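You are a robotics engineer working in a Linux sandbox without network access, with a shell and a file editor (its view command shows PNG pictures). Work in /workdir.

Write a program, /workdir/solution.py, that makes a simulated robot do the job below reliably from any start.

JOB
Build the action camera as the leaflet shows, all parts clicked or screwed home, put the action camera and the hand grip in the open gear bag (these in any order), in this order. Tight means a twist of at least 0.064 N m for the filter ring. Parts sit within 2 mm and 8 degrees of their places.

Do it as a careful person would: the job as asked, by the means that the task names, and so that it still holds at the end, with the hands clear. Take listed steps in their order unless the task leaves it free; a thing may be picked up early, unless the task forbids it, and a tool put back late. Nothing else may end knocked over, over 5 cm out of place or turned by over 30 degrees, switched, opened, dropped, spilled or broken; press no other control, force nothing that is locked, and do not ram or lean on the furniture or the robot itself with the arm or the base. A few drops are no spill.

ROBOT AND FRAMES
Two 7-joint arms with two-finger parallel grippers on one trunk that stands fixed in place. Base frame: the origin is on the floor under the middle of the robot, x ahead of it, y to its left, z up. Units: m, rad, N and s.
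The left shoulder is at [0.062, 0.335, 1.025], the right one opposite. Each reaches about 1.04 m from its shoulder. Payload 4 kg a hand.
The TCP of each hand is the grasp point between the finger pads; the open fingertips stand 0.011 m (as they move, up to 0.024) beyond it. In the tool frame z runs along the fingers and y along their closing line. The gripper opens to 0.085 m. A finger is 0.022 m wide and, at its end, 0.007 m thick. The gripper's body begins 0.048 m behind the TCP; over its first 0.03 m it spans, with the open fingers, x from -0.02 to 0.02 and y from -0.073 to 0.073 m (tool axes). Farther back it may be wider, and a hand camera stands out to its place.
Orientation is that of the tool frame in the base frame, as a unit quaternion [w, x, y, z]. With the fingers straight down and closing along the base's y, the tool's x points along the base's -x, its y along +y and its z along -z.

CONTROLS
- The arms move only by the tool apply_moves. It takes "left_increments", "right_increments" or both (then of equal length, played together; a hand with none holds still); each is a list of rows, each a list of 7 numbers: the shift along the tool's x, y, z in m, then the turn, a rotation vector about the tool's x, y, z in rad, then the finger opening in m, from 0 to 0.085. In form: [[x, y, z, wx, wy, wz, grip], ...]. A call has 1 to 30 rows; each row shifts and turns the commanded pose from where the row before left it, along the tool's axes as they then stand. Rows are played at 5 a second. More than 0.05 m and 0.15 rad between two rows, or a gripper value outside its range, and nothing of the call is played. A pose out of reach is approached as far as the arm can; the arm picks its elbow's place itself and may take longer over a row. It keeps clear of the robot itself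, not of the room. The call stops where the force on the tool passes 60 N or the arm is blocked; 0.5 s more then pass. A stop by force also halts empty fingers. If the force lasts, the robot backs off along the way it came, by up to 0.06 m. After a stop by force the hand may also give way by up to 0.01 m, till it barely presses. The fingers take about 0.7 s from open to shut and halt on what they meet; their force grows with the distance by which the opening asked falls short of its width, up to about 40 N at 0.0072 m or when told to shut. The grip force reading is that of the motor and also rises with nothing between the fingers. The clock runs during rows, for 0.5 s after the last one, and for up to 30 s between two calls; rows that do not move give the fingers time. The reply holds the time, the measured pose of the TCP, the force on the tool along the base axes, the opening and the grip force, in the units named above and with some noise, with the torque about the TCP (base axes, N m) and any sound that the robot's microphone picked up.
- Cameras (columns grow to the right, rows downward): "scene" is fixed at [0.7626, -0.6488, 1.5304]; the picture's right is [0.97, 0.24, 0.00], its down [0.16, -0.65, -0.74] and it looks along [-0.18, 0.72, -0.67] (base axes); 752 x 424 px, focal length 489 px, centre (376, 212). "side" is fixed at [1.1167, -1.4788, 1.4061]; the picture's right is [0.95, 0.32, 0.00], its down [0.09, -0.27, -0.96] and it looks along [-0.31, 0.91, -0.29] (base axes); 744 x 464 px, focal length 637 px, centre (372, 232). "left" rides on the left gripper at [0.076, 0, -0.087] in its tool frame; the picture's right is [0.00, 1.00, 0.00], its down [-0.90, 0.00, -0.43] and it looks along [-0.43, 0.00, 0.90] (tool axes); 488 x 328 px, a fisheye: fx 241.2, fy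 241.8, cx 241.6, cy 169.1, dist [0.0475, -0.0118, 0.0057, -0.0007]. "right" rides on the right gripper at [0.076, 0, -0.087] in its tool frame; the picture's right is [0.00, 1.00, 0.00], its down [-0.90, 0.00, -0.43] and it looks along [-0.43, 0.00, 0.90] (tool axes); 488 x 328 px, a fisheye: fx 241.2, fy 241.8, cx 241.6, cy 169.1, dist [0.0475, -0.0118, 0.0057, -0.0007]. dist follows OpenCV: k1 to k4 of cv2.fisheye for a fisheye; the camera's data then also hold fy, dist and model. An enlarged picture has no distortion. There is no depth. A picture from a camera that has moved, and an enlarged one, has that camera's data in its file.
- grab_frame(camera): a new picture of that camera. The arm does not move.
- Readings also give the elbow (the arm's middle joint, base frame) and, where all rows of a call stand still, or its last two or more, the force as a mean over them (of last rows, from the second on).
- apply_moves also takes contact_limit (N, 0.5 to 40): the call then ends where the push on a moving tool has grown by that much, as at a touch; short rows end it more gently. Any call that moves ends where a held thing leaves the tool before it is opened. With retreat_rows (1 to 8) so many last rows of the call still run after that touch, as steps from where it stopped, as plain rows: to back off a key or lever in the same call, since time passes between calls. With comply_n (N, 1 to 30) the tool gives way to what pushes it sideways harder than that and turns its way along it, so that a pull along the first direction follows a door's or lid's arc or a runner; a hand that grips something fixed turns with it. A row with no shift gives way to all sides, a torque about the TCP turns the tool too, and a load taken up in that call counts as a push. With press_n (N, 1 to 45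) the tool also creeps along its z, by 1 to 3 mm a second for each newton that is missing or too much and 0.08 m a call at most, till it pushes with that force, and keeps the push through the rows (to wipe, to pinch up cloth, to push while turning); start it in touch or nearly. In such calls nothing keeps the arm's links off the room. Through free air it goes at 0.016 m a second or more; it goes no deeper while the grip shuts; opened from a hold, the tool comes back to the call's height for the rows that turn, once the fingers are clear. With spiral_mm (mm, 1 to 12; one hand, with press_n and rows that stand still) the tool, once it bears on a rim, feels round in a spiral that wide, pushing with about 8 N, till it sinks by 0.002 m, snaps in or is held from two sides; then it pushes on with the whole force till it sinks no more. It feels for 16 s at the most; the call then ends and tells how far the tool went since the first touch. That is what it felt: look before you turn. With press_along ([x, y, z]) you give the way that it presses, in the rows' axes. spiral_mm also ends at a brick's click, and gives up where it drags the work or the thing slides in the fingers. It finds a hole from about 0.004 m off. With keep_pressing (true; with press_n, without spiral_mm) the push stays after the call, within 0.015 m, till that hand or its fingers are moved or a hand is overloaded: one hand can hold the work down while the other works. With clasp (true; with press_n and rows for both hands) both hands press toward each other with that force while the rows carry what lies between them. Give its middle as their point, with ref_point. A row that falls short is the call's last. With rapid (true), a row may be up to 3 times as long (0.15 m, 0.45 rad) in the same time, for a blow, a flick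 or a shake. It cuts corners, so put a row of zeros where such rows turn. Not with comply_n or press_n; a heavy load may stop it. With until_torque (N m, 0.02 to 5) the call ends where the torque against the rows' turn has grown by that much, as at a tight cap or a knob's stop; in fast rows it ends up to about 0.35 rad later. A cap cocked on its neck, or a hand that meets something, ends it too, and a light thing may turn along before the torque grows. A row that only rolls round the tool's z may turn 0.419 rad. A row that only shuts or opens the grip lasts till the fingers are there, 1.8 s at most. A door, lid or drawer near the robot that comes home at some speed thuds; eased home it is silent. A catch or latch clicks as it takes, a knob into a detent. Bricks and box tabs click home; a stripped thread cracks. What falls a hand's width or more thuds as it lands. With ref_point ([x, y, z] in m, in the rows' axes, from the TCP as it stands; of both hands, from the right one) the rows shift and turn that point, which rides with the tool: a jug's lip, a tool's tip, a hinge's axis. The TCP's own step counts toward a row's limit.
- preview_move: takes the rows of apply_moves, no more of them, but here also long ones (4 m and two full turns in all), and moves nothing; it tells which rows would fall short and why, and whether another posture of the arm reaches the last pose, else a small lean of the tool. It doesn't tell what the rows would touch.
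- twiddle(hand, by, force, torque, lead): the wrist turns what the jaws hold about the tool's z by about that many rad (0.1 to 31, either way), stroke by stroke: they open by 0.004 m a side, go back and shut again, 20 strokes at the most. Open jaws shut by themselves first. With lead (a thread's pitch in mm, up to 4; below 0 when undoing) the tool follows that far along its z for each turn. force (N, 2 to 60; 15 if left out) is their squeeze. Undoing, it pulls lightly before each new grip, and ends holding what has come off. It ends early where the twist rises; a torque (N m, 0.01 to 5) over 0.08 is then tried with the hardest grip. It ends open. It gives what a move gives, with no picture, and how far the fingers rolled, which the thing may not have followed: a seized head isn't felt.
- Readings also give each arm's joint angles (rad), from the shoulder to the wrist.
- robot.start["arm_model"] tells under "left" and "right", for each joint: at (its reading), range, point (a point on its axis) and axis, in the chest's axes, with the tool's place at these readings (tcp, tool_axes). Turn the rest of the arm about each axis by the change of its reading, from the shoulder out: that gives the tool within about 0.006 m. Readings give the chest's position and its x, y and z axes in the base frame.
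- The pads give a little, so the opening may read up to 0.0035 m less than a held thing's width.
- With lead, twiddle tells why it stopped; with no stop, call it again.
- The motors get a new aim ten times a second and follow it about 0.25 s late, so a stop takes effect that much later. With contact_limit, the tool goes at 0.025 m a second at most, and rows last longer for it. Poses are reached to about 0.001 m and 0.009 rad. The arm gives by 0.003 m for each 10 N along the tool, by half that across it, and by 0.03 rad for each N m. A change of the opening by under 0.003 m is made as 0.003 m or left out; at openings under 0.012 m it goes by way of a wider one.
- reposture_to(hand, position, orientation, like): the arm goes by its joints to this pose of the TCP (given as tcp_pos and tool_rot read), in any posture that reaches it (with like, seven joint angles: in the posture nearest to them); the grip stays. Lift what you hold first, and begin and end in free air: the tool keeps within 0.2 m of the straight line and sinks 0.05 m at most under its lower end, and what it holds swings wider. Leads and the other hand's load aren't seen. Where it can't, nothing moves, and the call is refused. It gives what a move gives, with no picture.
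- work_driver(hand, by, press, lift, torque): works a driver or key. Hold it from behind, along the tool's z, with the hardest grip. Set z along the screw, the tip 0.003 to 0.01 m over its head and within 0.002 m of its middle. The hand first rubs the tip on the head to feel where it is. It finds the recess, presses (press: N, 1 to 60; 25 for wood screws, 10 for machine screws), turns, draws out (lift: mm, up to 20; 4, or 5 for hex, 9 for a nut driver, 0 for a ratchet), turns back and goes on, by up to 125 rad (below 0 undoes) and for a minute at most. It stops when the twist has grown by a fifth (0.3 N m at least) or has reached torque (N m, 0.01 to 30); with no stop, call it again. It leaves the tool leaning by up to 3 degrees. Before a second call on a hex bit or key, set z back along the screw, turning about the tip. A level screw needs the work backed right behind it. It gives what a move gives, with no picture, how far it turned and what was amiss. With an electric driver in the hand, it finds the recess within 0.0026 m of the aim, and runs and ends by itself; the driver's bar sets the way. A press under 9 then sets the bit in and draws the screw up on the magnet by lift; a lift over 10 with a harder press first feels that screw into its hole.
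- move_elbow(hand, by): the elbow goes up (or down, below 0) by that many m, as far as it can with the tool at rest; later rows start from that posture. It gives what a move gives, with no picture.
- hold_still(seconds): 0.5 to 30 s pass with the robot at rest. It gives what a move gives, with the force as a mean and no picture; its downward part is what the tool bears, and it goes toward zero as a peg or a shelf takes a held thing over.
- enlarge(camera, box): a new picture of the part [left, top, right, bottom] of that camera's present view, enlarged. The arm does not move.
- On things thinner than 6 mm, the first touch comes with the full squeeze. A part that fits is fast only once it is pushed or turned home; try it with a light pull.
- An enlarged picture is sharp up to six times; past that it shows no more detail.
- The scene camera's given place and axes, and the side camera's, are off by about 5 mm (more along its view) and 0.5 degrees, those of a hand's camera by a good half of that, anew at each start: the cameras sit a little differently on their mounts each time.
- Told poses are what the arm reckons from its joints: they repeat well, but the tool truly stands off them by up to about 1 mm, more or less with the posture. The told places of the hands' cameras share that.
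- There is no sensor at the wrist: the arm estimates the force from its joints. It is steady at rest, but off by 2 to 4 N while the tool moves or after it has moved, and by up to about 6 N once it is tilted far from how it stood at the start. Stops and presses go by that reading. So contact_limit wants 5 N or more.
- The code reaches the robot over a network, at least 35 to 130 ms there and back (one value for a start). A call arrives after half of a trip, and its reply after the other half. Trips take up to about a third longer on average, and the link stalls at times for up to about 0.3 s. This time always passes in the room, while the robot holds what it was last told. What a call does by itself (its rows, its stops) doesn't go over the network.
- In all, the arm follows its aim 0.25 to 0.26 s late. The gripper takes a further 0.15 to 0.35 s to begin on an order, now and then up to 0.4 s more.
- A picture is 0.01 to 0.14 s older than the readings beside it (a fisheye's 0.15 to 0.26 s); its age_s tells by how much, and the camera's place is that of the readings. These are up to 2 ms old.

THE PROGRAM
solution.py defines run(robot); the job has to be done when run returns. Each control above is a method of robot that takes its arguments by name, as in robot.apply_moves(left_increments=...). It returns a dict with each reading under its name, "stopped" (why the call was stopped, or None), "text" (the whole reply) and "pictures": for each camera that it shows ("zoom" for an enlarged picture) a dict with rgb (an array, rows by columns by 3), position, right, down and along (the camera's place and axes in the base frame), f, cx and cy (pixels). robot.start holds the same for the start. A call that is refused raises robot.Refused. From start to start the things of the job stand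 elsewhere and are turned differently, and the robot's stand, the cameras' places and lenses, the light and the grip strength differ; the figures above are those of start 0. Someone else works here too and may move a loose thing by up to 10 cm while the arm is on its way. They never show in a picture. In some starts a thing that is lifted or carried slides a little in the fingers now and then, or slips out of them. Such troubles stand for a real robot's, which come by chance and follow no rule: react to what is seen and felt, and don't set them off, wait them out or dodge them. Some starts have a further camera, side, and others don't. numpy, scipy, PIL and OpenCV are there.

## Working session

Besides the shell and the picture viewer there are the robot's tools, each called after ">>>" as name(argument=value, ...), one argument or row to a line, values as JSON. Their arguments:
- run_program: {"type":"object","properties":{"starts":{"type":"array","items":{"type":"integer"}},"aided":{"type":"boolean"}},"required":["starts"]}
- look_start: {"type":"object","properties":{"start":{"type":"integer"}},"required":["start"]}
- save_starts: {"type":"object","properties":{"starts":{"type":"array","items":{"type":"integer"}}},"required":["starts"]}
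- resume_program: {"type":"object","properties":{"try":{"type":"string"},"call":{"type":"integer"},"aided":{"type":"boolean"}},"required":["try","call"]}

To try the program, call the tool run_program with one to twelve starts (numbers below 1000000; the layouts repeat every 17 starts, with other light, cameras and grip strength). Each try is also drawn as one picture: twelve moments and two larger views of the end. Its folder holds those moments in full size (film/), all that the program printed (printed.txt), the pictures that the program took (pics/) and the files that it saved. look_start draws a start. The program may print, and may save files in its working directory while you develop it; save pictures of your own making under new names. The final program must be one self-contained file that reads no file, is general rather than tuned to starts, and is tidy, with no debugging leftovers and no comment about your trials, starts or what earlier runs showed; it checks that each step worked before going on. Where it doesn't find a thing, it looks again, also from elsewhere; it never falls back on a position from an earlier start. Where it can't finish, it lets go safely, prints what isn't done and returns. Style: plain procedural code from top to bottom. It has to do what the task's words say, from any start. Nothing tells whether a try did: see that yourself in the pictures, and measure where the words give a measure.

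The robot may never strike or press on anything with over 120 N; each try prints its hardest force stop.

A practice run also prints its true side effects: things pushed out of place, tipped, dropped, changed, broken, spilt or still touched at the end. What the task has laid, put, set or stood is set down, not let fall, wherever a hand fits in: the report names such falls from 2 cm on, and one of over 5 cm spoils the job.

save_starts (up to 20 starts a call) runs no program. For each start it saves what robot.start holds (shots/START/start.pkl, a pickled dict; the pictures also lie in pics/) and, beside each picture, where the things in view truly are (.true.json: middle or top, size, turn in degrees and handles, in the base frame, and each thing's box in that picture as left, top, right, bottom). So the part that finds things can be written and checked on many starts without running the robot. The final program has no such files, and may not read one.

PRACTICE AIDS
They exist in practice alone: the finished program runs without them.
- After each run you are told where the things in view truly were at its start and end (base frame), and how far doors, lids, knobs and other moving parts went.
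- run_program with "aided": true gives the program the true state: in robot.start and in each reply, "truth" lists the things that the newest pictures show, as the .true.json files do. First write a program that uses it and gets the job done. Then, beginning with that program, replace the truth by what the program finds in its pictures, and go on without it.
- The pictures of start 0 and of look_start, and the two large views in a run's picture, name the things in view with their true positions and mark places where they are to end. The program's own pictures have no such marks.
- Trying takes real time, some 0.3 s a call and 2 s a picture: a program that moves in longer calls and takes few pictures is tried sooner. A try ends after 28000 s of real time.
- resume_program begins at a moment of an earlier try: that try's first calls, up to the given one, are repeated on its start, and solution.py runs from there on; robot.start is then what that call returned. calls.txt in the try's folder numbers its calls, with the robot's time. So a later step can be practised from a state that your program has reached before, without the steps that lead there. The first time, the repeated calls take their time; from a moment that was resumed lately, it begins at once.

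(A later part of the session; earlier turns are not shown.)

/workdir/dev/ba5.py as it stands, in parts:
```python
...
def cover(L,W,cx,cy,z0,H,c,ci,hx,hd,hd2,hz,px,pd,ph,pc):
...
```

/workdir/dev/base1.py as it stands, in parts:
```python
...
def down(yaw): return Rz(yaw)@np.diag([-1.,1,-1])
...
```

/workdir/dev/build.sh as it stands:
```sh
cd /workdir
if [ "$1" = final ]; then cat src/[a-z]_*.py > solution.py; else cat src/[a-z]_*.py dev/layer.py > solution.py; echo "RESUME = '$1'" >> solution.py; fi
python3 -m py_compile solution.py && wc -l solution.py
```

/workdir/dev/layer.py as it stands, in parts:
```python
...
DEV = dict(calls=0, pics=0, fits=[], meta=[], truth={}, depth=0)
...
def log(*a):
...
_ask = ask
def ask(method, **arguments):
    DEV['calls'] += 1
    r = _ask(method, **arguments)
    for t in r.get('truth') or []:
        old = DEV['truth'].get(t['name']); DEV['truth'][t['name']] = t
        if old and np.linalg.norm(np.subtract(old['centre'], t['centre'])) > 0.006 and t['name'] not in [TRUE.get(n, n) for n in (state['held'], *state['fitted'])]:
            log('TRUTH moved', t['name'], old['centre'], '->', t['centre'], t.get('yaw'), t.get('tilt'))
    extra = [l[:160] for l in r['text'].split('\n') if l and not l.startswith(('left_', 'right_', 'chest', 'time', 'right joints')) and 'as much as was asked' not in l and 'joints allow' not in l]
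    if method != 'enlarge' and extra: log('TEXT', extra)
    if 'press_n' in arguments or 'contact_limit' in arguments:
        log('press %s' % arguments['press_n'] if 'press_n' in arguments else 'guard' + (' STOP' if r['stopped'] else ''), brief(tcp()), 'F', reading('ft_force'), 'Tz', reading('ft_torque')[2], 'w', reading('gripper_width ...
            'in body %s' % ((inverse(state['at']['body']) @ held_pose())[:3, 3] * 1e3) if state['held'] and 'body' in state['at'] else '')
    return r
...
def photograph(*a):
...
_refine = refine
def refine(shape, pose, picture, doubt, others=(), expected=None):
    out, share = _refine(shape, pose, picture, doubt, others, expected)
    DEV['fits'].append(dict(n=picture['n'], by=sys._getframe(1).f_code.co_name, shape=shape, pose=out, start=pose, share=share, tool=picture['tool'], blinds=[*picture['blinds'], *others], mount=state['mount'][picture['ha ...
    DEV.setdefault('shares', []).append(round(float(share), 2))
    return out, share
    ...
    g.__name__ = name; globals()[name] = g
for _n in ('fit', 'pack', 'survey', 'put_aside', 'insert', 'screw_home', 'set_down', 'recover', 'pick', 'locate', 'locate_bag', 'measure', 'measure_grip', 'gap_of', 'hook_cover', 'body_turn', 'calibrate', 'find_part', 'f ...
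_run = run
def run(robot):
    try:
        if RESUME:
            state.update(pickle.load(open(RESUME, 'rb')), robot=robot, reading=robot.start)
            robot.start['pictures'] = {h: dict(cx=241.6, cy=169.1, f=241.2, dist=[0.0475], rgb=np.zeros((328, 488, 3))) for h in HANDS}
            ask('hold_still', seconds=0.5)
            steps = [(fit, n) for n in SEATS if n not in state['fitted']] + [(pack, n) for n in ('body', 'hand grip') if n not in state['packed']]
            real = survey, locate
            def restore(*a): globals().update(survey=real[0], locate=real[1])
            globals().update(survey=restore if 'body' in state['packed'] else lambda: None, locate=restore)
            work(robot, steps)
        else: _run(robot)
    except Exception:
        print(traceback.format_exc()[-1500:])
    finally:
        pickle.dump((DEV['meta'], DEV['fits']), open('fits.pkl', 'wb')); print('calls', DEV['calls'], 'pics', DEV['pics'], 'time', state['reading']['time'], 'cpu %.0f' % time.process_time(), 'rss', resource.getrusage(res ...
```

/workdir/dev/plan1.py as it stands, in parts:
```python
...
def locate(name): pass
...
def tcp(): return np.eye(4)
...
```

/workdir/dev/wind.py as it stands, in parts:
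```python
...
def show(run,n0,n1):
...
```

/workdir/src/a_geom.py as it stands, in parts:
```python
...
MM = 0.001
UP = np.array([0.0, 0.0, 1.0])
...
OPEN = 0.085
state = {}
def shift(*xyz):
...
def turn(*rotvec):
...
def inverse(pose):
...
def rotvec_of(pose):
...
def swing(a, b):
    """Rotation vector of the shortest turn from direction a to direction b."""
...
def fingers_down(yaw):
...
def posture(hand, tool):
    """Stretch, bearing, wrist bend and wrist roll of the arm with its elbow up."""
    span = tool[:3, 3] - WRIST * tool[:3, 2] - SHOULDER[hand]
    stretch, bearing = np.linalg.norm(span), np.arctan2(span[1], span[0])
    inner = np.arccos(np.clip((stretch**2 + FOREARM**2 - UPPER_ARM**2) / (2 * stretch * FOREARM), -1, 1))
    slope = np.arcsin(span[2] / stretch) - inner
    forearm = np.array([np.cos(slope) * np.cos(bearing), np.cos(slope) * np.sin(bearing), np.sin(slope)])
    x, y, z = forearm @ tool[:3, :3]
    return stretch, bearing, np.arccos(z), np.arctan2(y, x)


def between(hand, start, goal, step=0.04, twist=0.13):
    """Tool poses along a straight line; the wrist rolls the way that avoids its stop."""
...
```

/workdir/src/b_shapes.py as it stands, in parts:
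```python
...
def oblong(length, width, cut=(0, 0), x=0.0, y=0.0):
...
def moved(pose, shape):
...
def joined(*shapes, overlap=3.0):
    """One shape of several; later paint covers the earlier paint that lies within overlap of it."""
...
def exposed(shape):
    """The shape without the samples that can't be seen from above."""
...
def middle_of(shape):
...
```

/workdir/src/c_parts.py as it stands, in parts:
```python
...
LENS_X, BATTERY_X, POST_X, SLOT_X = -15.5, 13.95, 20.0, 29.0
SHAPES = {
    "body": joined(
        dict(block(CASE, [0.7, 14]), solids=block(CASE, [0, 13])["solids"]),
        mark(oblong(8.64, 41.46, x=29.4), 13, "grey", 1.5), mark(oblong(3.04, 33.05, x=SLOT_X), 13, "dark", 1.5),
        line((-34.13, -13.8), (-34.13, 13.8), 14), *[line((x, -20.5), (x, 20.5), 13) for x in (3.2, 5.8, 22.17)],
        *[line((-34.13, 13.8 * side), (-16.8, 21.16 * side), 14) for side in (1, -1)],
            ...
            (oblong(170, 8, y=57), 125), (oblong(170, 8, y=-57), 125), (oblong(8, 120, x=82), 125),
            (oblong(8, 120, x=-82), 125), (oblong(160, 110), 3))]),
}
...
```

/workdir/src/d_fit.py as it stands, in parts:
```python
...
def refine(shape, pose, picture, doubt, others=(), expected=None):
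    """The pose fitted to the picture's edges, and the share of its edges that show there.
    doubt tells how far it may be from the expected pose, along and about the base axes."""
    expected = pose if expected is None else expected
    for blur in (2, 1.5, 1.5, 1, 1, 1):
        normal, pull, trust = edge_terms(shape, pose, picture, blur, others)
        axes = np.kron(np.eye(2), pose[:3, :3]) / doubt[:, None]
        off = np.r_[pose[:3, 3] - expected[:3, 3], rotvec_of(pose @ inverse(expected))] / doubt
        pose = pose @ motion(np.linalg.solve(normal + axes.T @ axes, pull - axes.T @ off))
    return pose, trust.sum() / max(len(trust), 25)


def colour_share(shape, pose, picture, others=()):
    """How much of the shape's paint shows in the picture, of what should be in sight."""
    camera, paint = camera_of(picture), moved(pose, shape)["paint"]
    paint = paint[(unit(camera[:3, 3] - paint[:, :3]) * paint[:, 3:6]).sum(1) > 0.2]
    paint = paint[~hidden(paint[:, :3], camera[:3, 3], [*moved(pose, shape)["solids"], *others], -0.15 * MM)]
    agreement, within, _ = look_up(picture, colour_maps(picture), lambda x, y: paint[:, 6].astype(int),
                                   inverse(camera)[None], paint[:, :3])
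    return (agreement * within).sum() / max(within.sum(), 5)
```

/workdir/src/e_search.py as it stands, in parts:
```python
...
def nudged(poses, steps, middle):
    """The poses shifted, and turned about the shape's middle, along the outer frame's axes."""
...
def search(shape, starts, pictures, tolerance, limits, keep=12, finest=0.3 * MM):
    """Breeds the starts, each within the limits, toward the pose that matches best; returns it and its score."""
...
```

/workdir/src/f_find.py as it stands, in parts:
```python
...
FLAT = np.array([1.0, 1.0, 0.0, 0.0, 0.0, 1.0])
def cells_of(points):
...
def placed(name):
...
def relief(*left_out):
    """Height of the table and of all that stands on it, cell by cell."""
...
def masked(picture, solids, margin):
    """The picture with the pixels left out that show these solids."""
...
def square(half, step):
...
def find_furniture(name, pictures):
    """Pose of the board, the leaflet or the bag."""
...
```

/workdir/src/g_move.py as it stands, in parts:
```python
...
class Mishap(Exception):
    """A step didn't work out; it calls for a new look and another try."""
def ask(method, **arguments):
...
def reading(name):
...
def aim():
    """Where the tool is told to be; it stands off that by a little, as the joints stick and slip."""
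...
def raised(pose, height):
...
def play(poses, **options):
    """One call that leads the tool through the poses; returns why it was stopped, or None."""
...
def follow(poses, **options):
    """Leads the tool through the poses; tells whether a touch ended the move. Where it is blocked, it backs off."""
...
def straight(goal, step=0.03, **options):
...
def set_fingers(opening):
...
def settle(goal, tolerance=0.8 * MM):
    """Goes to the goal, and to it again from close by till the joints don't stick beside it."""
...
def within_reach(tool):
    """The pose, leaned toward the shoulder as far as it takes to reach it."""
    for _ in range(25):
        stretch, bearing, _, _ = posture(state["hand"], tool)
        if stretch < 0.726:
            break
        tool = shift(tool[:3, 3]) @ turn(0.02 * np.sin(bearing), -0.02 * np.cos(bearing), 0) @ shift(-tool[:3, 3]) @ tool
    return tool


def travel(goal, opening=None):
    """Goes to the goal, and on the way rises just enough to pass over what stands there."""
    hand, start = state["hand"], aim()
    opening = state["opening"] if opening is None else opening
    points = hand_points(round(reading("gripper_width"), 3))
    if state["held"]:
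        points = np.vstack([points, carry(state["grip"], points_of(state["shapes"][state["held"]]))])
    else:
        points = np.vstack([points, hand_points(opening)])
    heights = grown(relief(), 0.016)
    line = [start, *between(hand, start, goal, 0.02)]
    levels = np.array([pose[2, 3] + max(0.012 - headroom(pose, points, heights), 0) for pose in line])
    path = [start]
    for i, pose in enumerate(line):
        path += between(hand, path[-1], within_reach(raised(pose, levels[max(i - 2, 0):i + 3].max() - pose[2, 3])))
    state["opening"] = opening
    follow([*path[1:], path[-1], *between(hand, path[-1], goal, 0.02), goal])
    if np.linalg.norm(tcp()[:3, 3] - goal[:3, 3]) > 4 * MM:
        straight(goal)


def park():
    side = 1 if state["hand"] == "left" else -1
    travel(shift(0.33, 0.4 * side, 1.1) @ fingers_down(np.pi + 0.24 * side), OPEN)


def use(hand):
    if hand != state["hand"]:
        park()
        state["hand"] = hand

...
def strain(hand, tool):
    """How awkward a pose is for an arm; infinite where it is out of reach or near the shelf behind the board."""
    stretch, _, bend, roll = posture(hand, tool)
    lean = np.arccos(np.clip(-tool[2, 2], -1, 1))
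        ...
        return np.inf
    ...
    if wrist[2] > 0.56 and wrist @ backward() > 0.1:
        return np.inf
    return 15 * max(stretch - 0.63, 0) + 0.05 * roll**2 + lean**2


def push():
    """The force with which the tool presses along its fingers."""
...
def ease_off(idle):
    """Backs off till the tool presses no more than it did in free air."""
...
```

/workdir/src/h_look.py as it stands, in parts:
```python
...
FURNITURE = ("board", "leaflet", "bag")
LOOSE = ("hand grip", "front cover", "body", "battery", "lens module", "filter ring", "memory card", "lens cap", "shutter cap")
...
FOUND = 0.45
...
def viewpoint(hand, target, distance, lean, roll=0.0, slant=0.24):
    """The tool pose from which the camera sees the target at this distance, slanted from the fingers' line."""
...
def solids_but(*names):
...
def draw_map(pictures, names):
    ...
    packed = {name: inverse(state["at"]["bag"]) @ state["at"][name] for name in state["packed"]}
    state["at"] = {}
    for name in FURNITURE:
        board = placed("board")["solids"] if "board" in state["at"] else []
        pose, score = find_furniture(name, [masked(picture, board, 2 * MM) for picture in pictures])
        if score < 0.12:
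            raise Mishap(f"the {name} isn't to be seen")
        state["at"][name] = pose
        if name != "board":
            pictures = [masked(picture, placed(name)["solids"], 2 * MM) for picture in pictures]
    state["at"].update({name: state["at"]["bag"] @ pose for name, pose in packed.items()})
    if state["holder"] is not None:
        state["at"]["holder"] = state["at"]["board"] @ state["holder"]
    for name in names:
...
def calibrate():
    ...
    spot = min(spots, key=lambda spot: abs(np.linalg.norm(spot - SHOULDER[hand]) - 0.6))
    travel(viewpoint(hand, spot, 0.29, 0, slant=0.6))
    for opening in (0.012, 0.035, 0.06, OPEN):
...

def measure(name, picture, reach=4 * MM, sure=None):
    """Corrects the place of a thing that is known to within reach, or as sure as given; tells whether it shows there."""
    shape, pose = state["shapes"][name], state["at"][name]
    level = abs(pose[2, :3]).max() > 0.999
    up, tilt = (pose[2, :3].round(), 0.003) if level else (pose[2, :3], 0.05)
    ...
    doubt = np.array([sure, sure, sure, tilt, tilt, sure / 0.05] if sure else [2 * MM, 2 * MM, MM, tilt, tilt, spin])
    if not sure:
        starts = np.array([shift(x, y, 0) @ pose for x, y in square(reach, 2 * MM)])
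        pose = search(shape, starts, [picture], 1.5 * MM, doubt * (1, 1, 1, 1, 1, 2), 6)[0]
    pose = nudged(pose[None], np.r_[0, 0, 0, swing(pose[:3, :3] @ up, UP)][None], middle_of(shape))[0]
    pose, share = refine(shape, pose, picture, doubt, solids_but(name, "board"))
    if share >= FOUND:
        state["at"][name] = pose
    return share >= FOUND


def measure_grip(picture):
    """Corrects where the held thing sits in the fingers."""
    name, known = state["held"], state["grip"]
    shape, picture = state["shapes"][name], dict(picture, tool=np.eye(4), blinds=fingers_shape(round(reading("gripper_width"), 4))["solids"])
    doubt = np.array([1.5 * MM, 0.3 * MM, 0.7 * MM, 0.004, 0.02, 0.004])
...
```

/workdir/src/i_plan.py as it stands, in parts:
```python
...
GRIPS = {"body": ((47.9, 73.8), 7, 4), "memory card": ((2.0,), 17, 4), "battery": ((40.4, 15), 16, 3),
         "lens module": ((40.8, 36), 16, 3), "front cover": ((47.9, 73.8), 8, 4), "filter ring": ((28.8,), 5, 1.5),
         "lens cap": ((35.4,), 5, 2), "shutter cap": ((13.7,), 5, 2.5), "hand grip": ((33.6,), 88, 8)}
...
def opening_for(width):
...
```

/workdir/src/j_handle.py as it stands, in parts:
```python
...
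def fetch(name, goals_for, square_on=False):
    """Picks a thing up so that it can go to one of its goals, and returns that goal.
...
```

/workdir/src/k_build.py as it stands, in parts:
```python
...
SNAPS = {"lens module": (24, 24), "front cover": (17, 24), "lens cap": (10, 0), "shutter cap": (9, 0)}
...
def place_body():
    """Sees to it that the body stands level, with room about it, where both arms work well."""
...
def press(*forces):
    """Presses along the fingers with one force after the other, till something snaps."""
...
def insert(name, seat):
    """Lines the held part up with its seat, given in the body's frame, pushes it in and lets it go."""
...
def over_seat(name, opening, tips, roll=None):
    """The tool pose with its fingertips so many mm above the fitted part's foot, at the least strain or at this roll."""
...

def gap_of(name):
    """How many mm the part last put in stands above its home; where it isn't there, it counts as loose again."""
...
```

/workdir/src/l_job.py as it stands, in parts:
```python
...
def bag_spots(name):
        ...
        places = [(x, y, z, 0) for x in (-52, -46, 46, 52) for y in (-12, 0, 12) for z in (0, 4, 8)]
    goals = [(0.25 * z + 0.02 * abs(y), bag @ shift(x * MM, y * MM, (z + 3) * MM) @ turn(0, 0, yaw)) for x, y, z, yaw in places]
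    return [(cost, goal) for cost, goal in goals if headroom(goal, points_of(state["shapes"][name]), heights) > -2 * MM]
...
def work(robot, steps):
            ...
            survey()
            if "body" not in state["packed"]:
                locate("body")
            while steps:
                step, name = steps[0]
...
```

```bash
cd /workdir; cat > dev/stats.py <<'E'
import sys,glob,re,collections
for d in sorted(glob.glob(f'/workdir/runs/{sys.argv[1]}_*'), key=lambda d:int(d.split('start')[1])):
    L=open(d+'/log.txt').read().split('\n')
    tries=collections.OrderedDict(); cur=None; aside=[]; mish=[]; low=[]
    for l in L:
        m=re.search(r'> insert (\w+ ?\w*)',l)
        if m: cur=m.group(1).strip(); tries[cur]=tries.get(cur,-1)
        if re.search(r'> (fit|pack|screw_home|recover)',l): cur=None
        if cur and 'measure_grip' in l: tries[cur]+=1
        m=re.search(r'> put_aside ([a-z ]+)',l)
        if m: aside.append(m.group(1).strip().split()[-1])
        m=re.search(r'^\[(\d+)\].*MISHAP (.*)',l)
        if m and (not mish or mish[-1][1]!=m.group(2)): mish.append((m.group(1),m.group(2)))
    s=int(d.split('start')[1])
    print(s,f'L{s%17}',' '.join(f"{k.split()[-1][:4]}{v}" for k,v in tries.items() if v!=1),'| aside',','.join(aside),'|',mish[:3], 'reach' if any('out of reach' in l for l in L) else '', open(d+'/printed.txt').read().strip().split('\n')[-2][:30])
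E
python3 dev/stats.py 017; grep -l "joint 4" runs/017*/log.txt; grep -h "measure_grip" runs/017*/log.txt | python3 -c "
import sys,re,numpy as np
for l in sys.stdin:
    m=re.search(r'd=\[(.*?)\] r=\[(.*?)\]',l); d=np.array(m.group(1).split(),float); r=np.array(m.group(2).split(),float)
    if abs(d).max()>2.2 or abs(r).max()>2.5: print(l.strip()[:130])
" | head -40
```

```text
34 L0  | aside body,module,cover | []  done
35 L1  | aside body,battery | [('82', "the memory card doesn't sit in its place")] reach not done: fit the front cover,
36 L2  | aside body | []  done
37 L3  | aside body,body,body | []  done
39 L5 cove2 | aside body | []  done
40 L6  | aside body,grip | [('158', "the body isn't where it was seen")]  not done: fit the lens module,
41 L7  | aside grip | [] reach not done: pack the hand grip
43 L9  | aside body,grip,body | []  done
44 L10 card2 | aside body | []  done
45 L11  | aside body,grip,battery,battery,cover,body | [] reach done
46 L12  | aside body | [('131', "the body isn't where it was seen")]  not done: fit the lens module,
48 L14  | aside body,cover | []  done
runs/017_start45/log.txt
[193] 344s   measure_grip pic44 =  d=[-1.16  0.03  5.04] r=[ 0.02 -1.76 -0.01] [0.28, 0.88] 0.3s
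[284] 501s   measure_grip pic63 =  d=[-1.22  0.04  3.49] r=[-0.01  0.88  0.  ] [0.59, 0.73] 0.2s
```

```bash
cd /workdir; cp -r src dev/src_017; python3 - <<'E'
import re
def sub(f, old, new, count=1):
    s=open(f).read(); assert s.count(old)>=1, (f, old); open(f,'w').write(s.replace(old,new,count))

sub('src/a_geom.py','''    """Stretch, bearing, wrist bend and wrist roll of the arm with its elbow up."""''','''    """Stretch, bearing, downward wrist bend and wrist roll of the arm with its elbow up."""''')
sub('src/a_geom.py','''    forearm = np.array([np.cos(slope) * np.cos(bearing), np.cos(slope) * np.sin(bearing), np.sin(slope)])
    x, y, z = forearm @ tool[:3, :3]
    return stretch, bearing, np.arccos(z), np.arctan2(y, x)
''','''    outward = np.array([np.cos(bearing), np.sin(bearing), 0])
    x, y, _ = (np.cos(slope) * outward + np.sin(slope) * UP) @ tool[:3, :3]
    return stretch, bearing, slope - np.arctan2(tool[2, 2], outward @ tool[:3, 2]), np.arctan2(y, x)
''')

sub('src/g_move.py','''    """The pose, leaned toward the shoulder as far as it takes to reach it."""
    for _ in range(25):
        stretch, bearing, _, _ = posture(state["hand"], tool)
        if stretch < 0.726:
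            break
        tool = shift(tool[:3, 3]) @ turn(0.02 * np.sin(bearing), -0.02 * np.cos(bearing), 0) @ shift(-tool[:3, 3]) @ tool
    return tool
''','''    """The pose, leaned as far as it takes for the arm to reach it with its wrist bent."""
    for _ in range(40):
        stretch, bearing, bend, _ = posture(state["hand"], tool)
        if stretch < 0.726 and bend > 0.3:
            break
        lean = (0.02 if bend > 0.3 else -0.02) * np.array([np.sin(bearing), -np.cos(bearing), 0])
        tool = shift(tool[:3, 3]) @ turn(lean) @ shift(-tool[:3, 3]) @ tool
    return tool


def parking():
    side = 1 if state["hand"] == "left" else -1
    return shift(0.33, 0.4 * side, 1.1) @ fingers_down(np.pi + 0.24 * side)


def unwind():
    """Lifts an arm whose wrist has flipped over, and brings it back into its usual posture."""
    twist, bend, roll = reading("joint angles")[4:]
    if abs(twist) < 2.2 and bend > 0 and abs(roll) < 2.95:
        return
    play(between(state["hand"], aim(), raised(aim(), 1.05 - aim()[2, 3])))
    quaternion = np.roll(Rotation.from_matrix(parking()[:3, :3]).as_quat(), 1)
    ask("reposture_to", hand=state["hand"], position=parking()[:3, 3].tolist(), orientation=quaternion.tolist(),
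        like=[-0.24, 0.0, 0.0, 1.6, 0.0, 1.5, 0.0])
    state["aim"][state["hand"]] = tcp()
''')
sub('src/g_move.py','''    hand, start = state["hand"], aim()
    opening =''','''    unwind()
    hand, start = state["hand"], aim()
    opening =''')
sub('src/g_move.py','''    line = [start, *between(hand, start, goal, 0.02)]
''','''    line = [start, *map(within_reach, between(hand, start, goal, 0.02))]
''')
sub('src/g_move.py','''    if np.linalg.norm(tcp()[:3, 3] - goal[:3, 3]) > 4 * MM:
        straight(goal)


def park():
    side = 1 if state["hand"] == "left" else -1
    travel(shift(0.33, 0.4 * side, 1.1) @ fingers_down(np.pi + 0.24 * side), OPEN)


def use(hand):
    if hand != state["hand"]:
        park()
''','''    if np.linalg.norm((tcp() - goal)[:3, 3]) > 4 * MM:
        straight(goal)
    if np.linalg.norm((tcp() - goal)[:3, 3]) > 8 * MM or np.linalg.norm(rotvec_of(inverse(goal) @ tcp())) > 0.06:
        raise Mishap("the arm fell short")


def use(hand):
    if hand != state["hand"]:
        travel(parking(), OPEN)
''')
sub('src/g_move.py','''    return 15 * max(stretch - 0.63, 0) + 0.05 * roll**2 + lean**2''','''    return 15 * max(stretch - 0.63, 0) + 2 * max(0.55 - bend, 0) + 0.05 * roll**2 + lean**2''')

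sub('src/h_look.py','''    travel(viewpoint(hand, spot, 0.29, 0, slant=0.6))''','''    travel(within_reach(viewpoint(hand, spot, 0.29, 0, slant=0.6)))''')
sub('src/h_look.py','''    state["at"] = {}
    for name in FURNITURE:
        board = placed("board")["solids"] if "board" in state["at"] else []
        pose, score = find_furniture(name, [masked(picture, board, 2 * MM) for picture in pictures])
        if score < 0.12:
            raise Mishap(f"the {name} isn't to be seen")
        state["at"][name] = pose
        if name != "board":
            pictures = [masked(picture, placed(name)["solids"], 2 * MM) for picture in pictures]
    state["at"].update({name: state["at"]["bag"] @ pose for name, pose in packed.items()})
''','''    for name in FURNITURE:
        board = [] if name == "board" else placed("board")["solids"]
        pose, score = find_furniture(name, [masked(picture, board, 2 * MM) for picture in pictures])
        if score < 0.12:
            raise Mishap(f"the {name} isn't to be seen")
        state["at"][name] = pose
        if name != "board":
            pictures = [masked(picture, placed(name)["solids"], 2 * MM) for picture in pictures]
    state["at"] = {name: state["at"][name] for name in FURNITURE}
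    state["at"].update({name: state["at"]["bag"] @ pose for name, pose in packed.items()})
''')
sub('src/h_look.py','''def measure(name, picture, reach=4 * MM, sure=None):
    """Corrects the place of a thing that is known to within reach, or as sure as given; tells whether it shows there."""
    shape, pose = state["shapes"][name], state["at"][name]
''','''def sighting(name, picture, reach=4 * MM, sure=None):
    """The pose of a thing whose place is known to within reach, or as sure as given, and the share of its edges that show."""
    shape, pose = state["shapes"][name], state["at"][name]
''')
sub('src/h_look.py','''    if not sure:
        starts = np.array([shift(x, y, 0) @ pose for x, y in square(reach, 2 * MM)])
        pose = search(shape, starts, [picture], 1.5 * MM, doubt * (1, 1, 1, 1, 1, 2), 6)[0]
    pose = nudged(pose[None], np.r_[0, 0, 0, swing(pose[:3, :3] @ up, UP)][None], middle_of(shape))[0]
    pose, share = refine(shape, pose, picture, doubt, solids_but(name, "board"))
    if share >= FOUND:
''','''    if not sure:
        drop = pose[2, 3] - relief(*LOOSE, "holder")[cells_of(pose[:3, 3])]
        drop = drop if level and up[2] == 1 and abs(drop) < 3 * MM else 0
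        starts = np.array([shift(x, y, -drop) @ pose for x, y in square(reach, 2 * MM)])
        pose = search(shape, starts, [picture], 1.5 * MM, doubt * (1, 1, 1, 1, 1, 2), 6)[0]
    pose = nudged(pose[None], np.r_[0, 0, 0, swing(pose[:3, :3] @ up, UP)][None], middle_of(shape))[0]
    return refine(shape, pose, picture, doubt, solids_but(name, "board"))


def measure(name, picture, reach=4 * MM, sure=None):
    """Corrects the place of a thing; tells whether it shows there."""
    pose, share = sighting(name, picture, reach, sure)
    if share >= FOUND:
''')
sub('src/c_parts.py','''(oblong(160, 110), 3))]),''','''(oblong(160, 110), 1))]),''')
sub('src/l_job.py','''(z + 3) * MM) @ turn(0, 0, yaw))''','''(z + 1) * MM) @ turn(0, 0, yaw))''')
s=open('src/d_fit.py').read(); open('src/d_fit.py','w').write(s[:s.index('\n\ndef colour_share')])
E
tail -5 src/d_fit.py; grep -n "park()" src/*.py; cat dev/plan1.py | head -80
```

```text
        normal, pull, trust = edge_terms(shape, pose, picture, blur, others)
        axes = np.kron(np.eye(2), pose[:3, :3]) / doubt[:, None]
        off = np.r_[pose[:3, 3] - expected[:3, 3], rotvec_of(pose @ inverse(expected))] / doubt
        pose = pose @ motion(np.linalg.solve(normal + axes.T @ axes, pull - axes.T @ off))
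    return pose, trust.sum() / max(len(trust), 25)
src/l_job.py:80:        park()
import sys,glob,json,time
for _f in sorted(glob.glob('/workdir/src/[a-l]_*.py')): exec(compile(open(_f).read(),_f,'exec'))
import pickle
np.set_printoptions(precision=3,suppress=True,linewidth=200)
exec(open('/workdir/dev/vis.py').read().split('def cpose')[0].split('for _f')[0])
src=open('/workdir/dev/vis.py').read(); exec(src[src.index('def true_pose'):src.index('def overlay')]); exec(src[src.index('TRUE='):src.index('def tint_of')])
CL=pickle.load(open('/workdir/dev/closeups.pkl','rb'))
def locate(name): pass
def locate_bag(): pass
def pick(name,hand,width,grasp):
    state['hand']=hand; t=state['at'][name]@grasp; state.update(held=name,width=width,grip=inverse(grasp)); pose=state['at'].pop(name)
    if name=='memory card': state['at']['holder']=pose; state['shapes'][name]=SHAPES[name]
    maps=[grown(relief(),m*MM) for m in(10,6,2)]
    LOG.append(f"{name.split()[-1][:4]}:{hand[0]} b{np.arccos(-grasp[2,2]):.1f} e{effort(hand,t,width,maps):.1f}"); return True
def tcp(): return np.eye(4)
def set_down(goal,rise=0.05):
    maps=[grown(relief(),m*MM) for m in(10,6,2)]
    LOG[-1]+=f">({goal[0,3]:.2f},{goal[1,3]:.2f},{goal[2,3]:.3f}{'L' if goal[2,2]<.7 else ''}) e{effort(state['hand'],goal@inverse(state['grip']),state['width'],maps):.1f}"
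    state['at'][state['held']]=goal; state['held']=None
for run in RUNS[int(sys.argv[1]):int(sys.argv[2])]:
    REC,T=pickle.load(open(run+'/rec.pkl','rb')); LOG=[]; t0=time.time()
    state.update(hand='right',held=None,holder=None,fitted={},packed=[],shapes=dict(SHAPES, **{"memory card": joined(SHAPES["holder"], SHAPES["memory card"])}))
    state['at']={'board':board_pose(T),'leaflet':leaf_pose(T)@shift(0,-0.096,0),'bag':bag_pose(T),**CL[run[-2:]]}
    try:
        for name in SEATS:
            place_body(); goal=fetch(name,seats,square_on=True); set_down(goal); LOG[-1]=LOG[-1].split('>')[0]+'>'+LOG[-1].split()[-1]
            del state['at'][name]; state['fitted'][name]=None
            state['shapes']['body']=exposed(joined(state['shapes']['body'],moved(inverse(state['at']['body'])@goal,SHAPES[name]),overlap=0))
        for name in('body','hand grip'):
            set_down(fetch(name,bag_spots)); state['packed'].append(name)
    except Mishap as m: LOG.append('FAIL '+str(m))
    print(int(run[-2:])%17,' | '.join(LOG),f'{time.time()-t0:.0f}s',flush=True)
```

```bash
cd /workdir; python3 - <<'E'
def sub(f, old, new, count=1):
    s=open(f).read(); assert s.count(old)>=1, (f, old); open(f,'w').write(s.replace(old,new,count))
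s=open('src/k_build.py').read()
s=s[:s.index('def gap_of(name):')]+'''def dress_body(name, gap):
    """Lets the body's shape show the part last put in, so many mm above its home."""
    part = moved(raised(state["fitted"][name], gap * MM), SHAPES[name])
    state["shapes"]["body"] = exposed(joined(state["bare"], part, overlap=0))


def gap_of(name):
    """How many mm the part last put in stands above its home; where it isn't there, it counts as loose again."""
    picture, seat, bare = photograph(middle_of(placed("body")), 0.052), state["fitted"][name], state["bare"]
    # The body is sought with the part at home, and without all that the part may hide wherever it stands.
    swept = [solid for gap in (0, 7) for solid in moved(raised(seat, gap * MM), SHAPES[name])["solids"]]
    state["shapes"]["body"] = exposed(dict(bare, solids=bare["solids"] + swept))
    sightings = [sighting("body", picture, 8 * MM)]
    dress_body(name, 0)
    body, share = max(*sightings, sighting("body", picture, 8 * MM), key=lambda sighting: sighting[1])
    if share < FOUND:
        raise Mishap("the body isn't where it was seen")
    state["at"]["body"], seat = body, body @ seat
    doubt = np.array([0.4 * MM, 0.4 * MM, 2 * MM, 0.01, 0.01, 0.01])
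    fits = [refine(SHAPES[name], raised(seat, gap * MM), picture, doubt, moved(body, bare)["solids"]) for gap in np.arange(0, 9, 1.5)]
    pose, share = max(fits, key=lambda fit: fit[1] - 0.02 * abs(fit[0] - seat)[2, 3] / MM)
    if share < FOUND:
        del state["fitted"][name]
        state["shapes"]["body"] = bare
        raise Mishap(f"the {name} isn't in its place")
    gap = (pose - seat)[2, 3] / MM
    dress_body(name, max(gap, 0))
    return gap


def snap_home(name):
    """Presses the part down with the fingertips till it has snapped in."""
    face, opening = SNAPS[name][0], SNAPS[name][1] * MM
    for attempt in range(4):
        gap = gap_of(name)
        if gap < (1.2 if state["snapped"] else 0.6 if attempt else -np.inf):
            return
        state["snapped"] = False
        travel(over_seat(name, opening, face + gap + 16), opening)
        straight(over_seat(name, opening, face - 4), 3 * MM, contact_limit=6)
        press(18, 26, 33, 39, 45)
        straight(raised(aim(), 0.04), 0.01)
        set_fingers(opening_for(GRIPS[name][0][0] * MM))
    raise Mishap(f"the {name} doesn't snap in")


def body_turn(picture, most):
    """How far the body has turned clockwise about the lens, up to most; its place is corrected."""
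    before, shape = state["at"]["body"], state["shapes"]["body"]
    lens = shift(LENS_X * MM, 0, 0)
    starts = np.array([shift(x, y, 0) @ before @ lens @ turn(0, 0, -angle) @ inverse(lens)
                       for angle in np.arange(-0.1, most + 0.1, 0.05) for x, y in square(4 * MM, 2 * MM)])
    state["at"]["body"] = search(shape, starts, [picture], 2 * MM, FLAT * 0.1, 6)[0]
    if not measure("body", picture, 2 * MM):
        raise Mishap("the body isn't where it was seen")
    return -rotvec_of(inverse(before) @ state["at"]["body"])[2]


def twist(name, strokes):
    """Grips the ring anew and turns it stroke by stroke; tells whether it took the body round with it.
    The hand presses meanwhile, so that the body holds still up to well over the twist that is asked for."""
    width, roll = GRIPS[name][0][0] * MM, sum(strokes) / 2
    travel(over_seat(name, width, 35, roll), opening_for(width))
    gap_of(name)
    tool = over_seat(name, width, 5.5, roll)
    straight(raised(tool, 0.02))
    if straight(raised(tool, 3 * MM), 5 * MM, contact_limit=8):
        raise Mishap(f"the fingers met something on the way to the {name}")
    settle(tool)
    idle, state["snapped"] = push(), False
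    set_fingers(0)
    if abs(reading("gripper_width") - width) > 3.5 * MM:
        raise Mishap(f"the fingers missed the {name}")
    press(15)
    for stroke in strokes:
        follow([aim() @ turn(0, 0, angle) for angle in np.linspace(0, stroke, 13)[1:]], press_n=15)
        turned = body_turn(photograph(middle_of(placed("body")), 0.055), stroke) > 0.15
        if turned:
            break
    ease_off(idle)
    set_fingers(opening_for(width))
    straight(raised(aim(), 0.03), 0.01)
    return turned


def screw_home(name):
    """Screws the ring down. A short stroke proves it tight: there the fingertips can't have slid down to rub on the cover."""
    for _ in range(9):
        if twist(name, [1.7] * 3) and twist(name, [0.6]) and gap_of(name) < 1.2:
            return
    raise Mishap(f"the {name} doesn't screw down")


def fit(name):
    """Puts a part in its place, unless it is there already, and makes it fast."""
    if name in state["fitted"]:
        travel(over_seat(name, OPEN, 50), OPEN)
    else:
        locate("body")
        place_body()
        goal = fetch(name, seats, square_on=True)
        seat = inverse(state["at"]["body"]) @ goal
        insert(name, seat)
        del state["at"][name]
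        state["fitted"][name], state["bare"] = seat, state["shapes"]["body"]
        dress_body(name, 0)
    if name in SNAPS:
        snap_home(name)
    elif name == "filter ring":
        screw_home(name)
    elif gap_of(name) > 1.8:
        raise Mishap(f"the {name} doesn't sit in its place")
    dress_body(name, 0)
'''
open('src/k_build.py','w').write(s)
sub('src/g_move.py','''    twist, bend, roll = reading("joint angles")[4:]
    if abs(twist) < 2.2 and''','''    swivel, bend, roll = reading("joint angles")[4:]
    if abs(swivel) < 2.2 and''')
sub('src/l_job.py','''            if "body" not in state["packed"]:
                locate("body")
''','')
sub('src/l_job.py','        park()\n','        travel(parking(), OPEN)\n')
sub('src/d_fit.py','''def refine(shape, pose, picture, doubt, others=(), expected=None):''','''def refine(shape, pose, picture, doubt, others=()):''')
sub('src/d_fit.py','''    doubt tells how far it may be from the expected pose, along and about the base axes."""
    expected = pose if expected is None else expected
''','''    doubt tells how far it may be from the given pose, along and about the base axes."""
    expected = pose
''')
sub('dev/layer.py','''def refine(shape, pose, picture, doubt, others=(), expected=None):
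    out, share = _refine(shape, pose, picture, doubt, others, expected)''','''def refine(shape, pose, picture, doubt, others=()):
    out, share = _refine(shape, pose, picture, doubt, others)''')
sub('dev/layer.py','''            real = survey, locate
            def restore(*a): globals().update(survey=real[0], locate=real[1])
            globals().update(survey=restore if 'body' in state['packed'] else lambda: None, locate=restore)
''','''            real = survey
            globals().update(survey=lambda: globals().update(survey=real))
''')
sub('dev/layer.py','''    DEV['calls'] += 1
    r = _ask(method, **arguments)
''','''    DEV['calls'] += 1
    try: r = _ask(method, **arguments)
    except state['robot'].Refused as e:
        log('REFUSED', method, e); raise
    if 'left_tcp_pos' in r:
        j = np.array(reading('joint angles')); DEV.setdefault('joints', []).append((DEV['calls'], state['hand'], j, tcp()))
        if abs(j[4]) > 1.4 or j[5] < 0.3 or abs(j[6]) > 2.7 or method == 'reposture_to': log('JOINTS', method, state['hand'], j, np.array(posture(state['hand'], tcp())))
''')
sub('dev/layer.py',"""pickle.dump((DEV['meta'], DEV['fits']), open('fits.pkl', 'wb'));""","""pickle.dump((DEV['meta'], DEV['fits']), open('fits.pkl', 'wb')); pickle.dump(DEV.get('joints'), open('joints.pkl', 'wb'));""")
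sub('dev/layer.py',"'gap_of', 'hook_cover',","'gap_of', 'twist', 'hook_cover',")
E
grep -n "refine(" src/*.py | cut -c1-170; sh dev/build.sh; cd dev; sh par.sh plan1.py | cut -c1-420
```

```text
src/d_fit.py:71:def refine(shape, pose, picture, doubt, others=()):
src/h_look.py:175:    return refine(shape, pose, picture, doubt, solids_but(name, "board"))
src/h_look.py:191:    pose, share = refine(shape, known, picture, doubt)
src/h_look.py:195:    slid, slid_share = refine(shape, slid, picture, doubt)
src/h_look.py:207:    flat, share = refine(shape, flat, pictures[-1], np.array([2 * MM, 2 * MM, 0.5 * MM, 0.003, 0.003, 0.1]), others)
src/h_look.py:213:        leaning, leaning_share = refine(shape, leaning, pictures[-1], np.array([2 * MM, 2 * MM, MM, 0.1, 0.1, 0.1]), others)
src/k_build.py:134:    fits = [refine(SHAPES[name], raised(seat, gap * MM), picture, doubt, moved(body, bare)["solids"]) for gap in np.arange(0, 9, 1.5)]
1644 solution.py
0 body:r b0.0 e0.4>(0.56,-0.01,0.749) e0.0 | card:l b0.0 e0.1>e0.0 | batt:l b0.0 e0.0>e0.5 | modu:l b0.6 e0.2>(0.63,-0.06,0.749) e0.5 | modu:r b0.0 e0.2>e0.0 | cove:r b0.3 e0.4>(0.65,-0.05,0.749) e0.1 | cove:r b0.0 e0.6>e1.2 | ring:r b0.0 e0.0>e1.2 | cap:r b0.0 e0.3>e1.2 | cap:r b0.0 e0.0>e1.2 | body:l b0.0 e0.1>(0.65,0.35,0.741) e0.0 | grip:l b0.0 e0.0>(0.62,0.39,0.741) e0.4 16s
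1 body:r b0.0 e0.0>(0.52,-0.05,0.749) e0.0 | card:r b0.0 e0.0>e0.1 | batt:r b0.8 e0.9>(0.44,0.08,0.749) e0.7 | batt:r b0.0 e0.1>e0.4 | modu:l b0.0 e0.9>e0.1 | cove:r b0.0 e0.3>e1.2 | ring:r b0.0 e0.0>e1.2 | cap:r b0.0 e0.0>e1.2 | cap:r b0.0 e0.6>e1.2 | body:l b0.0 e0.1>(0.62,0.31,0.741) e0.0 | grip:l b0.0 e0.0>(0.58,0.35,0.741) e0.4 11s
2 card:r b0.0 e0.0>e0.0 | batt:r b0.0 e0.0>e1.3 | modu:r b0.0 e0.0>e0.1 | cove:r b0.0 e0.3>e1.3 | ring:l b0.0 e0.0>e1.2 | cap:l b0.0 e0.0>e1.2 | cap:l b0.0 e0.0>e1.2 | body:l b0.0 e0.0>(0.71,0.18,0.741) e0.7 | grip:l b0.0 e0.0>(0.71,0.24,0.741) e1.2 5s
3 body:r b0.0 e0.4>(0.51,0.02,0.749) e0.0 | card:l b0.0 e0.1>e0.0 | batt:l b0.0 e0.0>e0.4 | modu:l b0.0 e0.0>e0.0 | cove:r b0.3 e0.1>(0.62,-0.03,0.749) e0.1 | cove:r b0.2 e0.0>(0.62,-0.03,0.749) e0.0 | cove:l b0.0 e0.9>e1.2 | ring:r b0.0 e0.0>e1.2 | cap:r b0.0 e0.8>e1.2 | cap:r b0.0 e0.0>e1.2 | body:l b0.0 e0.0>(0.69,0.31,0.741) e0.1 | grip:l b0.0 e0.0>(0.65,0.35,0.741) e0.4 15s
4 card:r b0.0 e0.0>e0.1 | batt:l b0.0 e0.1>e1.0 | modu:r b0.0 e0.4>e0.0 | cove:r b0.0 e0.8>e1.2 | ring:r b0.0 e0.0>e1.2 | cap:r b0.0 e0.3>e1.2 | cap:r b0.0 e0.0>e1.2 | body:l b0.0 e0.5>(0.65,0.28,0.741) e0.0 | grip:l b0.0 e0.1>(0.62,0.32,0.741) e0.4 9s
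5 body:r b0.0 e0.0>(0.43,-0.01,0.749) e0.0 | card:r b0.0 e0.0>e0.1 | batt:r b0.0 e0.4>e0.4 | modu:r b0.2 e0.2>(0.36,0.04,0.749) e0.0 | modu:r b0.0 e0.0>e0.0 | cove:r b0.0 e0.0>e1.2 | ring:l b0.0 e0.0>e1.2 | cap:l b0.0 e0.4>e1.2 | cap:l b0.0 e0.0>e1.3 | body:l b0.0 e0.1>(0.71,0.18,0.741) e0.7 | grip:l b0.0 e0.0>(0.71,0.24,0.741) e1.2 9s
6 body:r b0.0 e0.0>(0.62,-0.05,0.749) e0.0 | card:r b0.0 e0.9>e0.6 | batt:r b0.0 e0.1>e0.7 | modu:r b0.0 e0.1>e0.0 | cove:r b0.5 e0.3>(0.67,-0.13,0.749) e0.4 | cove:r b0.0 e0.3>e1.2 | ring:r b0.0 e0.5>e1.2 | cap:r b0.0 e1.3>e1.2 | cap:r b0.0 e0.8>e1.6 | body:l b0.2 e0.8>(0.72,0.28,0.741) e0.5 | grip:l b0.0 e0.0>(0.69,0.32,0.741) e0.7 14s
7 card:r b0.0 e0.0>e0.0 | batt:l b0.0 e0.4>e1.2 | modu:r b0.0 e0.0>e0.1 | cove:r b0.0 e0.2>e1.3 | ring:l b0.0 e0.0>e1.2 | cap:l b0.0 e0.2>e1.2 | cap:l b0.0 e0.0>e1.2 | body:l b0.0 e0.0>(0.71,0.18,0.741) e0.7 | grip:l b0.8 e0.6>(0.43,-0.03,0.749) e0.9 | grip:l b0.0 e0.1>(0.71,0.24,0.741) e1.2 6s
8 body:r b0.2 e0.0>(0.61,-0.08,0.749) e0.0 | card:r b0.0 e0.5>e0.0 | batt:r b0.0 e0.1>e1.3 | modu:r b0.3 e0.0>(0.53,0.01,0.749) e0.2 | modu:r b0.0 e0.1>e0.5 | cove:r b0.5 e0.3>(0.51,0.00,0.749) e0.4 | cove:r b0.0 e0.0>e1.3 | ring:r b0.0 e0.6>e1.2 | cap:r b0.0 e1.2>e1.2 | cap:r b0.0 e0.5>e1.2 | body:l b0.0 e1.0>(0.72,0.28,0.741) e0.7 | grip:l b0.0 e0.0>(0.69,0.32,0.741) e0.7 13s
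9 body:r b0.0 e0.0>(0.57,-0.06,0.749) e0.0 | grip:r b0.0 e0.0>(0.42,0.00,0.749) e0.0 | card:r b0.0 e0.0>e0.1 | batt:l b0.0 e0.1>e0.8 | modu:r b0.0 e0.1>e0.0 | cove:r b0.0 e1.0>e1.2 | ring:r b0.0 e0.0>e1.2 | cap:r b0.0 e0.2>e1.2 | cap:r b0.0 e0.0>e1.2 | body:l b0.0 e0.5>(0.65,0.28,0.741) e0.0 | grip:l b0.0 e0.0>(0.62,0.32,0.741) e0.4 14s
10 body:r b0.0 e0.1>(0.47,0.02,0.749) e0.0 | card:l b0.0 e0.0>e0.0 | batt:r b0.0 e0.0>e0.4 | modu:r b0.0 e0.1>e0.0 | cove:r b0.0 e0.6>e1.2 | ring:r b0.0 e0.0>e1.2 | cap:r b0.0 e0.1>e1.2 | cap:r b0.0 e0.0>e1.2 | body:l b0.2 e0.1>(0.81,0.18,0.747) e1.4 | grip:l b0.0 e0.0>(0.45,-0.00,0.749) e0.0 | grip:l b0.5 e0.7>(0.82,0.13,0.749) e2.6 7s
11 body:r b0.2 e0.4>(0.58,0.00,0.749) e0.0 | grip:l b0.0 e0.0>(0.49,0.08,0.749) e0.0 | card:l b0.0 e0.1>e0.4 | batt:l b1.6 e0.6>(0.63,0.04,0.757L) e0.8 | batt:l b1.0 e0.9>(0.63,0.05,0.749) e1.0 | batt:l b0.0 e0.7>e1.4 | modu:l b0.0 e1.2>e0.4 | cove:r b0.5 e0.3>(0.69,-0.02,0.749) e0.4 | cove:r b0.0 e1.2>e1.3 | ring:r b0.0 e0.8>e1.3 | cap:r b0.0 e1.3>e1.3 | cap:r b0.0 e1.3>e1.3 | body:l b0.0 e0.0>(0.72,0.35,0.741) e0.7
12 body:r b0.0 e0.1>(0.59,-0.13,0.749) e0.0 | card:r b0.0 e0.0>e0.1 | batt:r b0.0 e0.0>e0.4 | modu:r b0.0 e0.9>e0.0 | cove:r b0.0 e1.2>e1.2 | ring:r b0.0 e0.0>e1.2 | cap:r b0.0 e0.2>e1.2 | cap:r b0.0 e0.0>e1.2 | body:l b0.0 e1.3>(0.65,0.28,0.741) e0.0 | grip:l b0.0 e0.0>(0.62,0.32,0.741) e0.4 10s
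13 card:r b0.0 e0.3>e0.2 | batt:l b0.0 e0.4>e2.5 | modu:r b0.0 e0.1>e0.7 | cove:r b0.0 e1.6>e1.7 | ring:r b0.0 e0.0>e2.0 | cap:r b0.0 e0.7>e2.0 | cap:r b0.0 e0.2>e1.5 | body:l b0.0 e1.4>(0.69,0.31,0.741) e0.1 | grip:l b0.0 e0.0>(0.65,0.35,0.741) e0.4 10s
14 body:r b0.0 e0.9>(0.61,-0.08,0.749) e0.0 | grip:r b0.0 e0.0>(0.46,0.04,0.749) e0.0 | card:r b0.0 e0.4>e0.4 | batt:r b0.0 e1.3>e0.4 | modu:r b0.0 e1.0>e0.0 | cove:r b0.0 e1.5>e1.2 | ring:r b0.0 e0.0>e1.2 | cap:r b0.0 e0.6>e1.2 | cap:r b0.0 e0.5>e1.4 | body:l b0.0 e1.1>(0.69,0.31,0.741) e0.1 | grip:l b0.0 e0.0>(0.65,0.35,0.741) e0.4 14s
15 body:r b0.0 e0.0>(0.48,-0.03,0.749) e0.0 | card:r b0.0 e0.0>e0.1 | batt:r b0.0 e0.0>e0.4 | modu:r b0.0 e0.5>e0.0 | cove:r b0.0 e0.9>e1.2 | ring:r b0.0 e0.0>e1.2 | cap:r b0.0 e0.9>e1.2 | cap:r b0.0 e0.0>e1.2 | body:l b0.0 e0.1>(0.69,0.24,0.741) e0.2 | grip:l b0.0 e0.0>(0.65,0.28,0.741) e0.4 10s
16 body:r b0.0 e0.0>(0.57,-0.04,0.749) e0.0 | card:l b0.0 e0.1>e0.1 | batt:r b0.0 e0.0>e0.4 | modu:r b0.0 e1.1>e0.0 | cove:r b0.0 e1.1>e1.2 | ring:r b0.0 e0.0>e1.2 | cap:r b0.0 e0.8>e1.2 | cap:r b0.0 e1.0>e1.2 | body:l b0.0 e0.3>(0.69,0.31,0.741) e0.1 | grip:l b0.0 e0.0>(0.65,0.35,0.741) e0.4 11s
```

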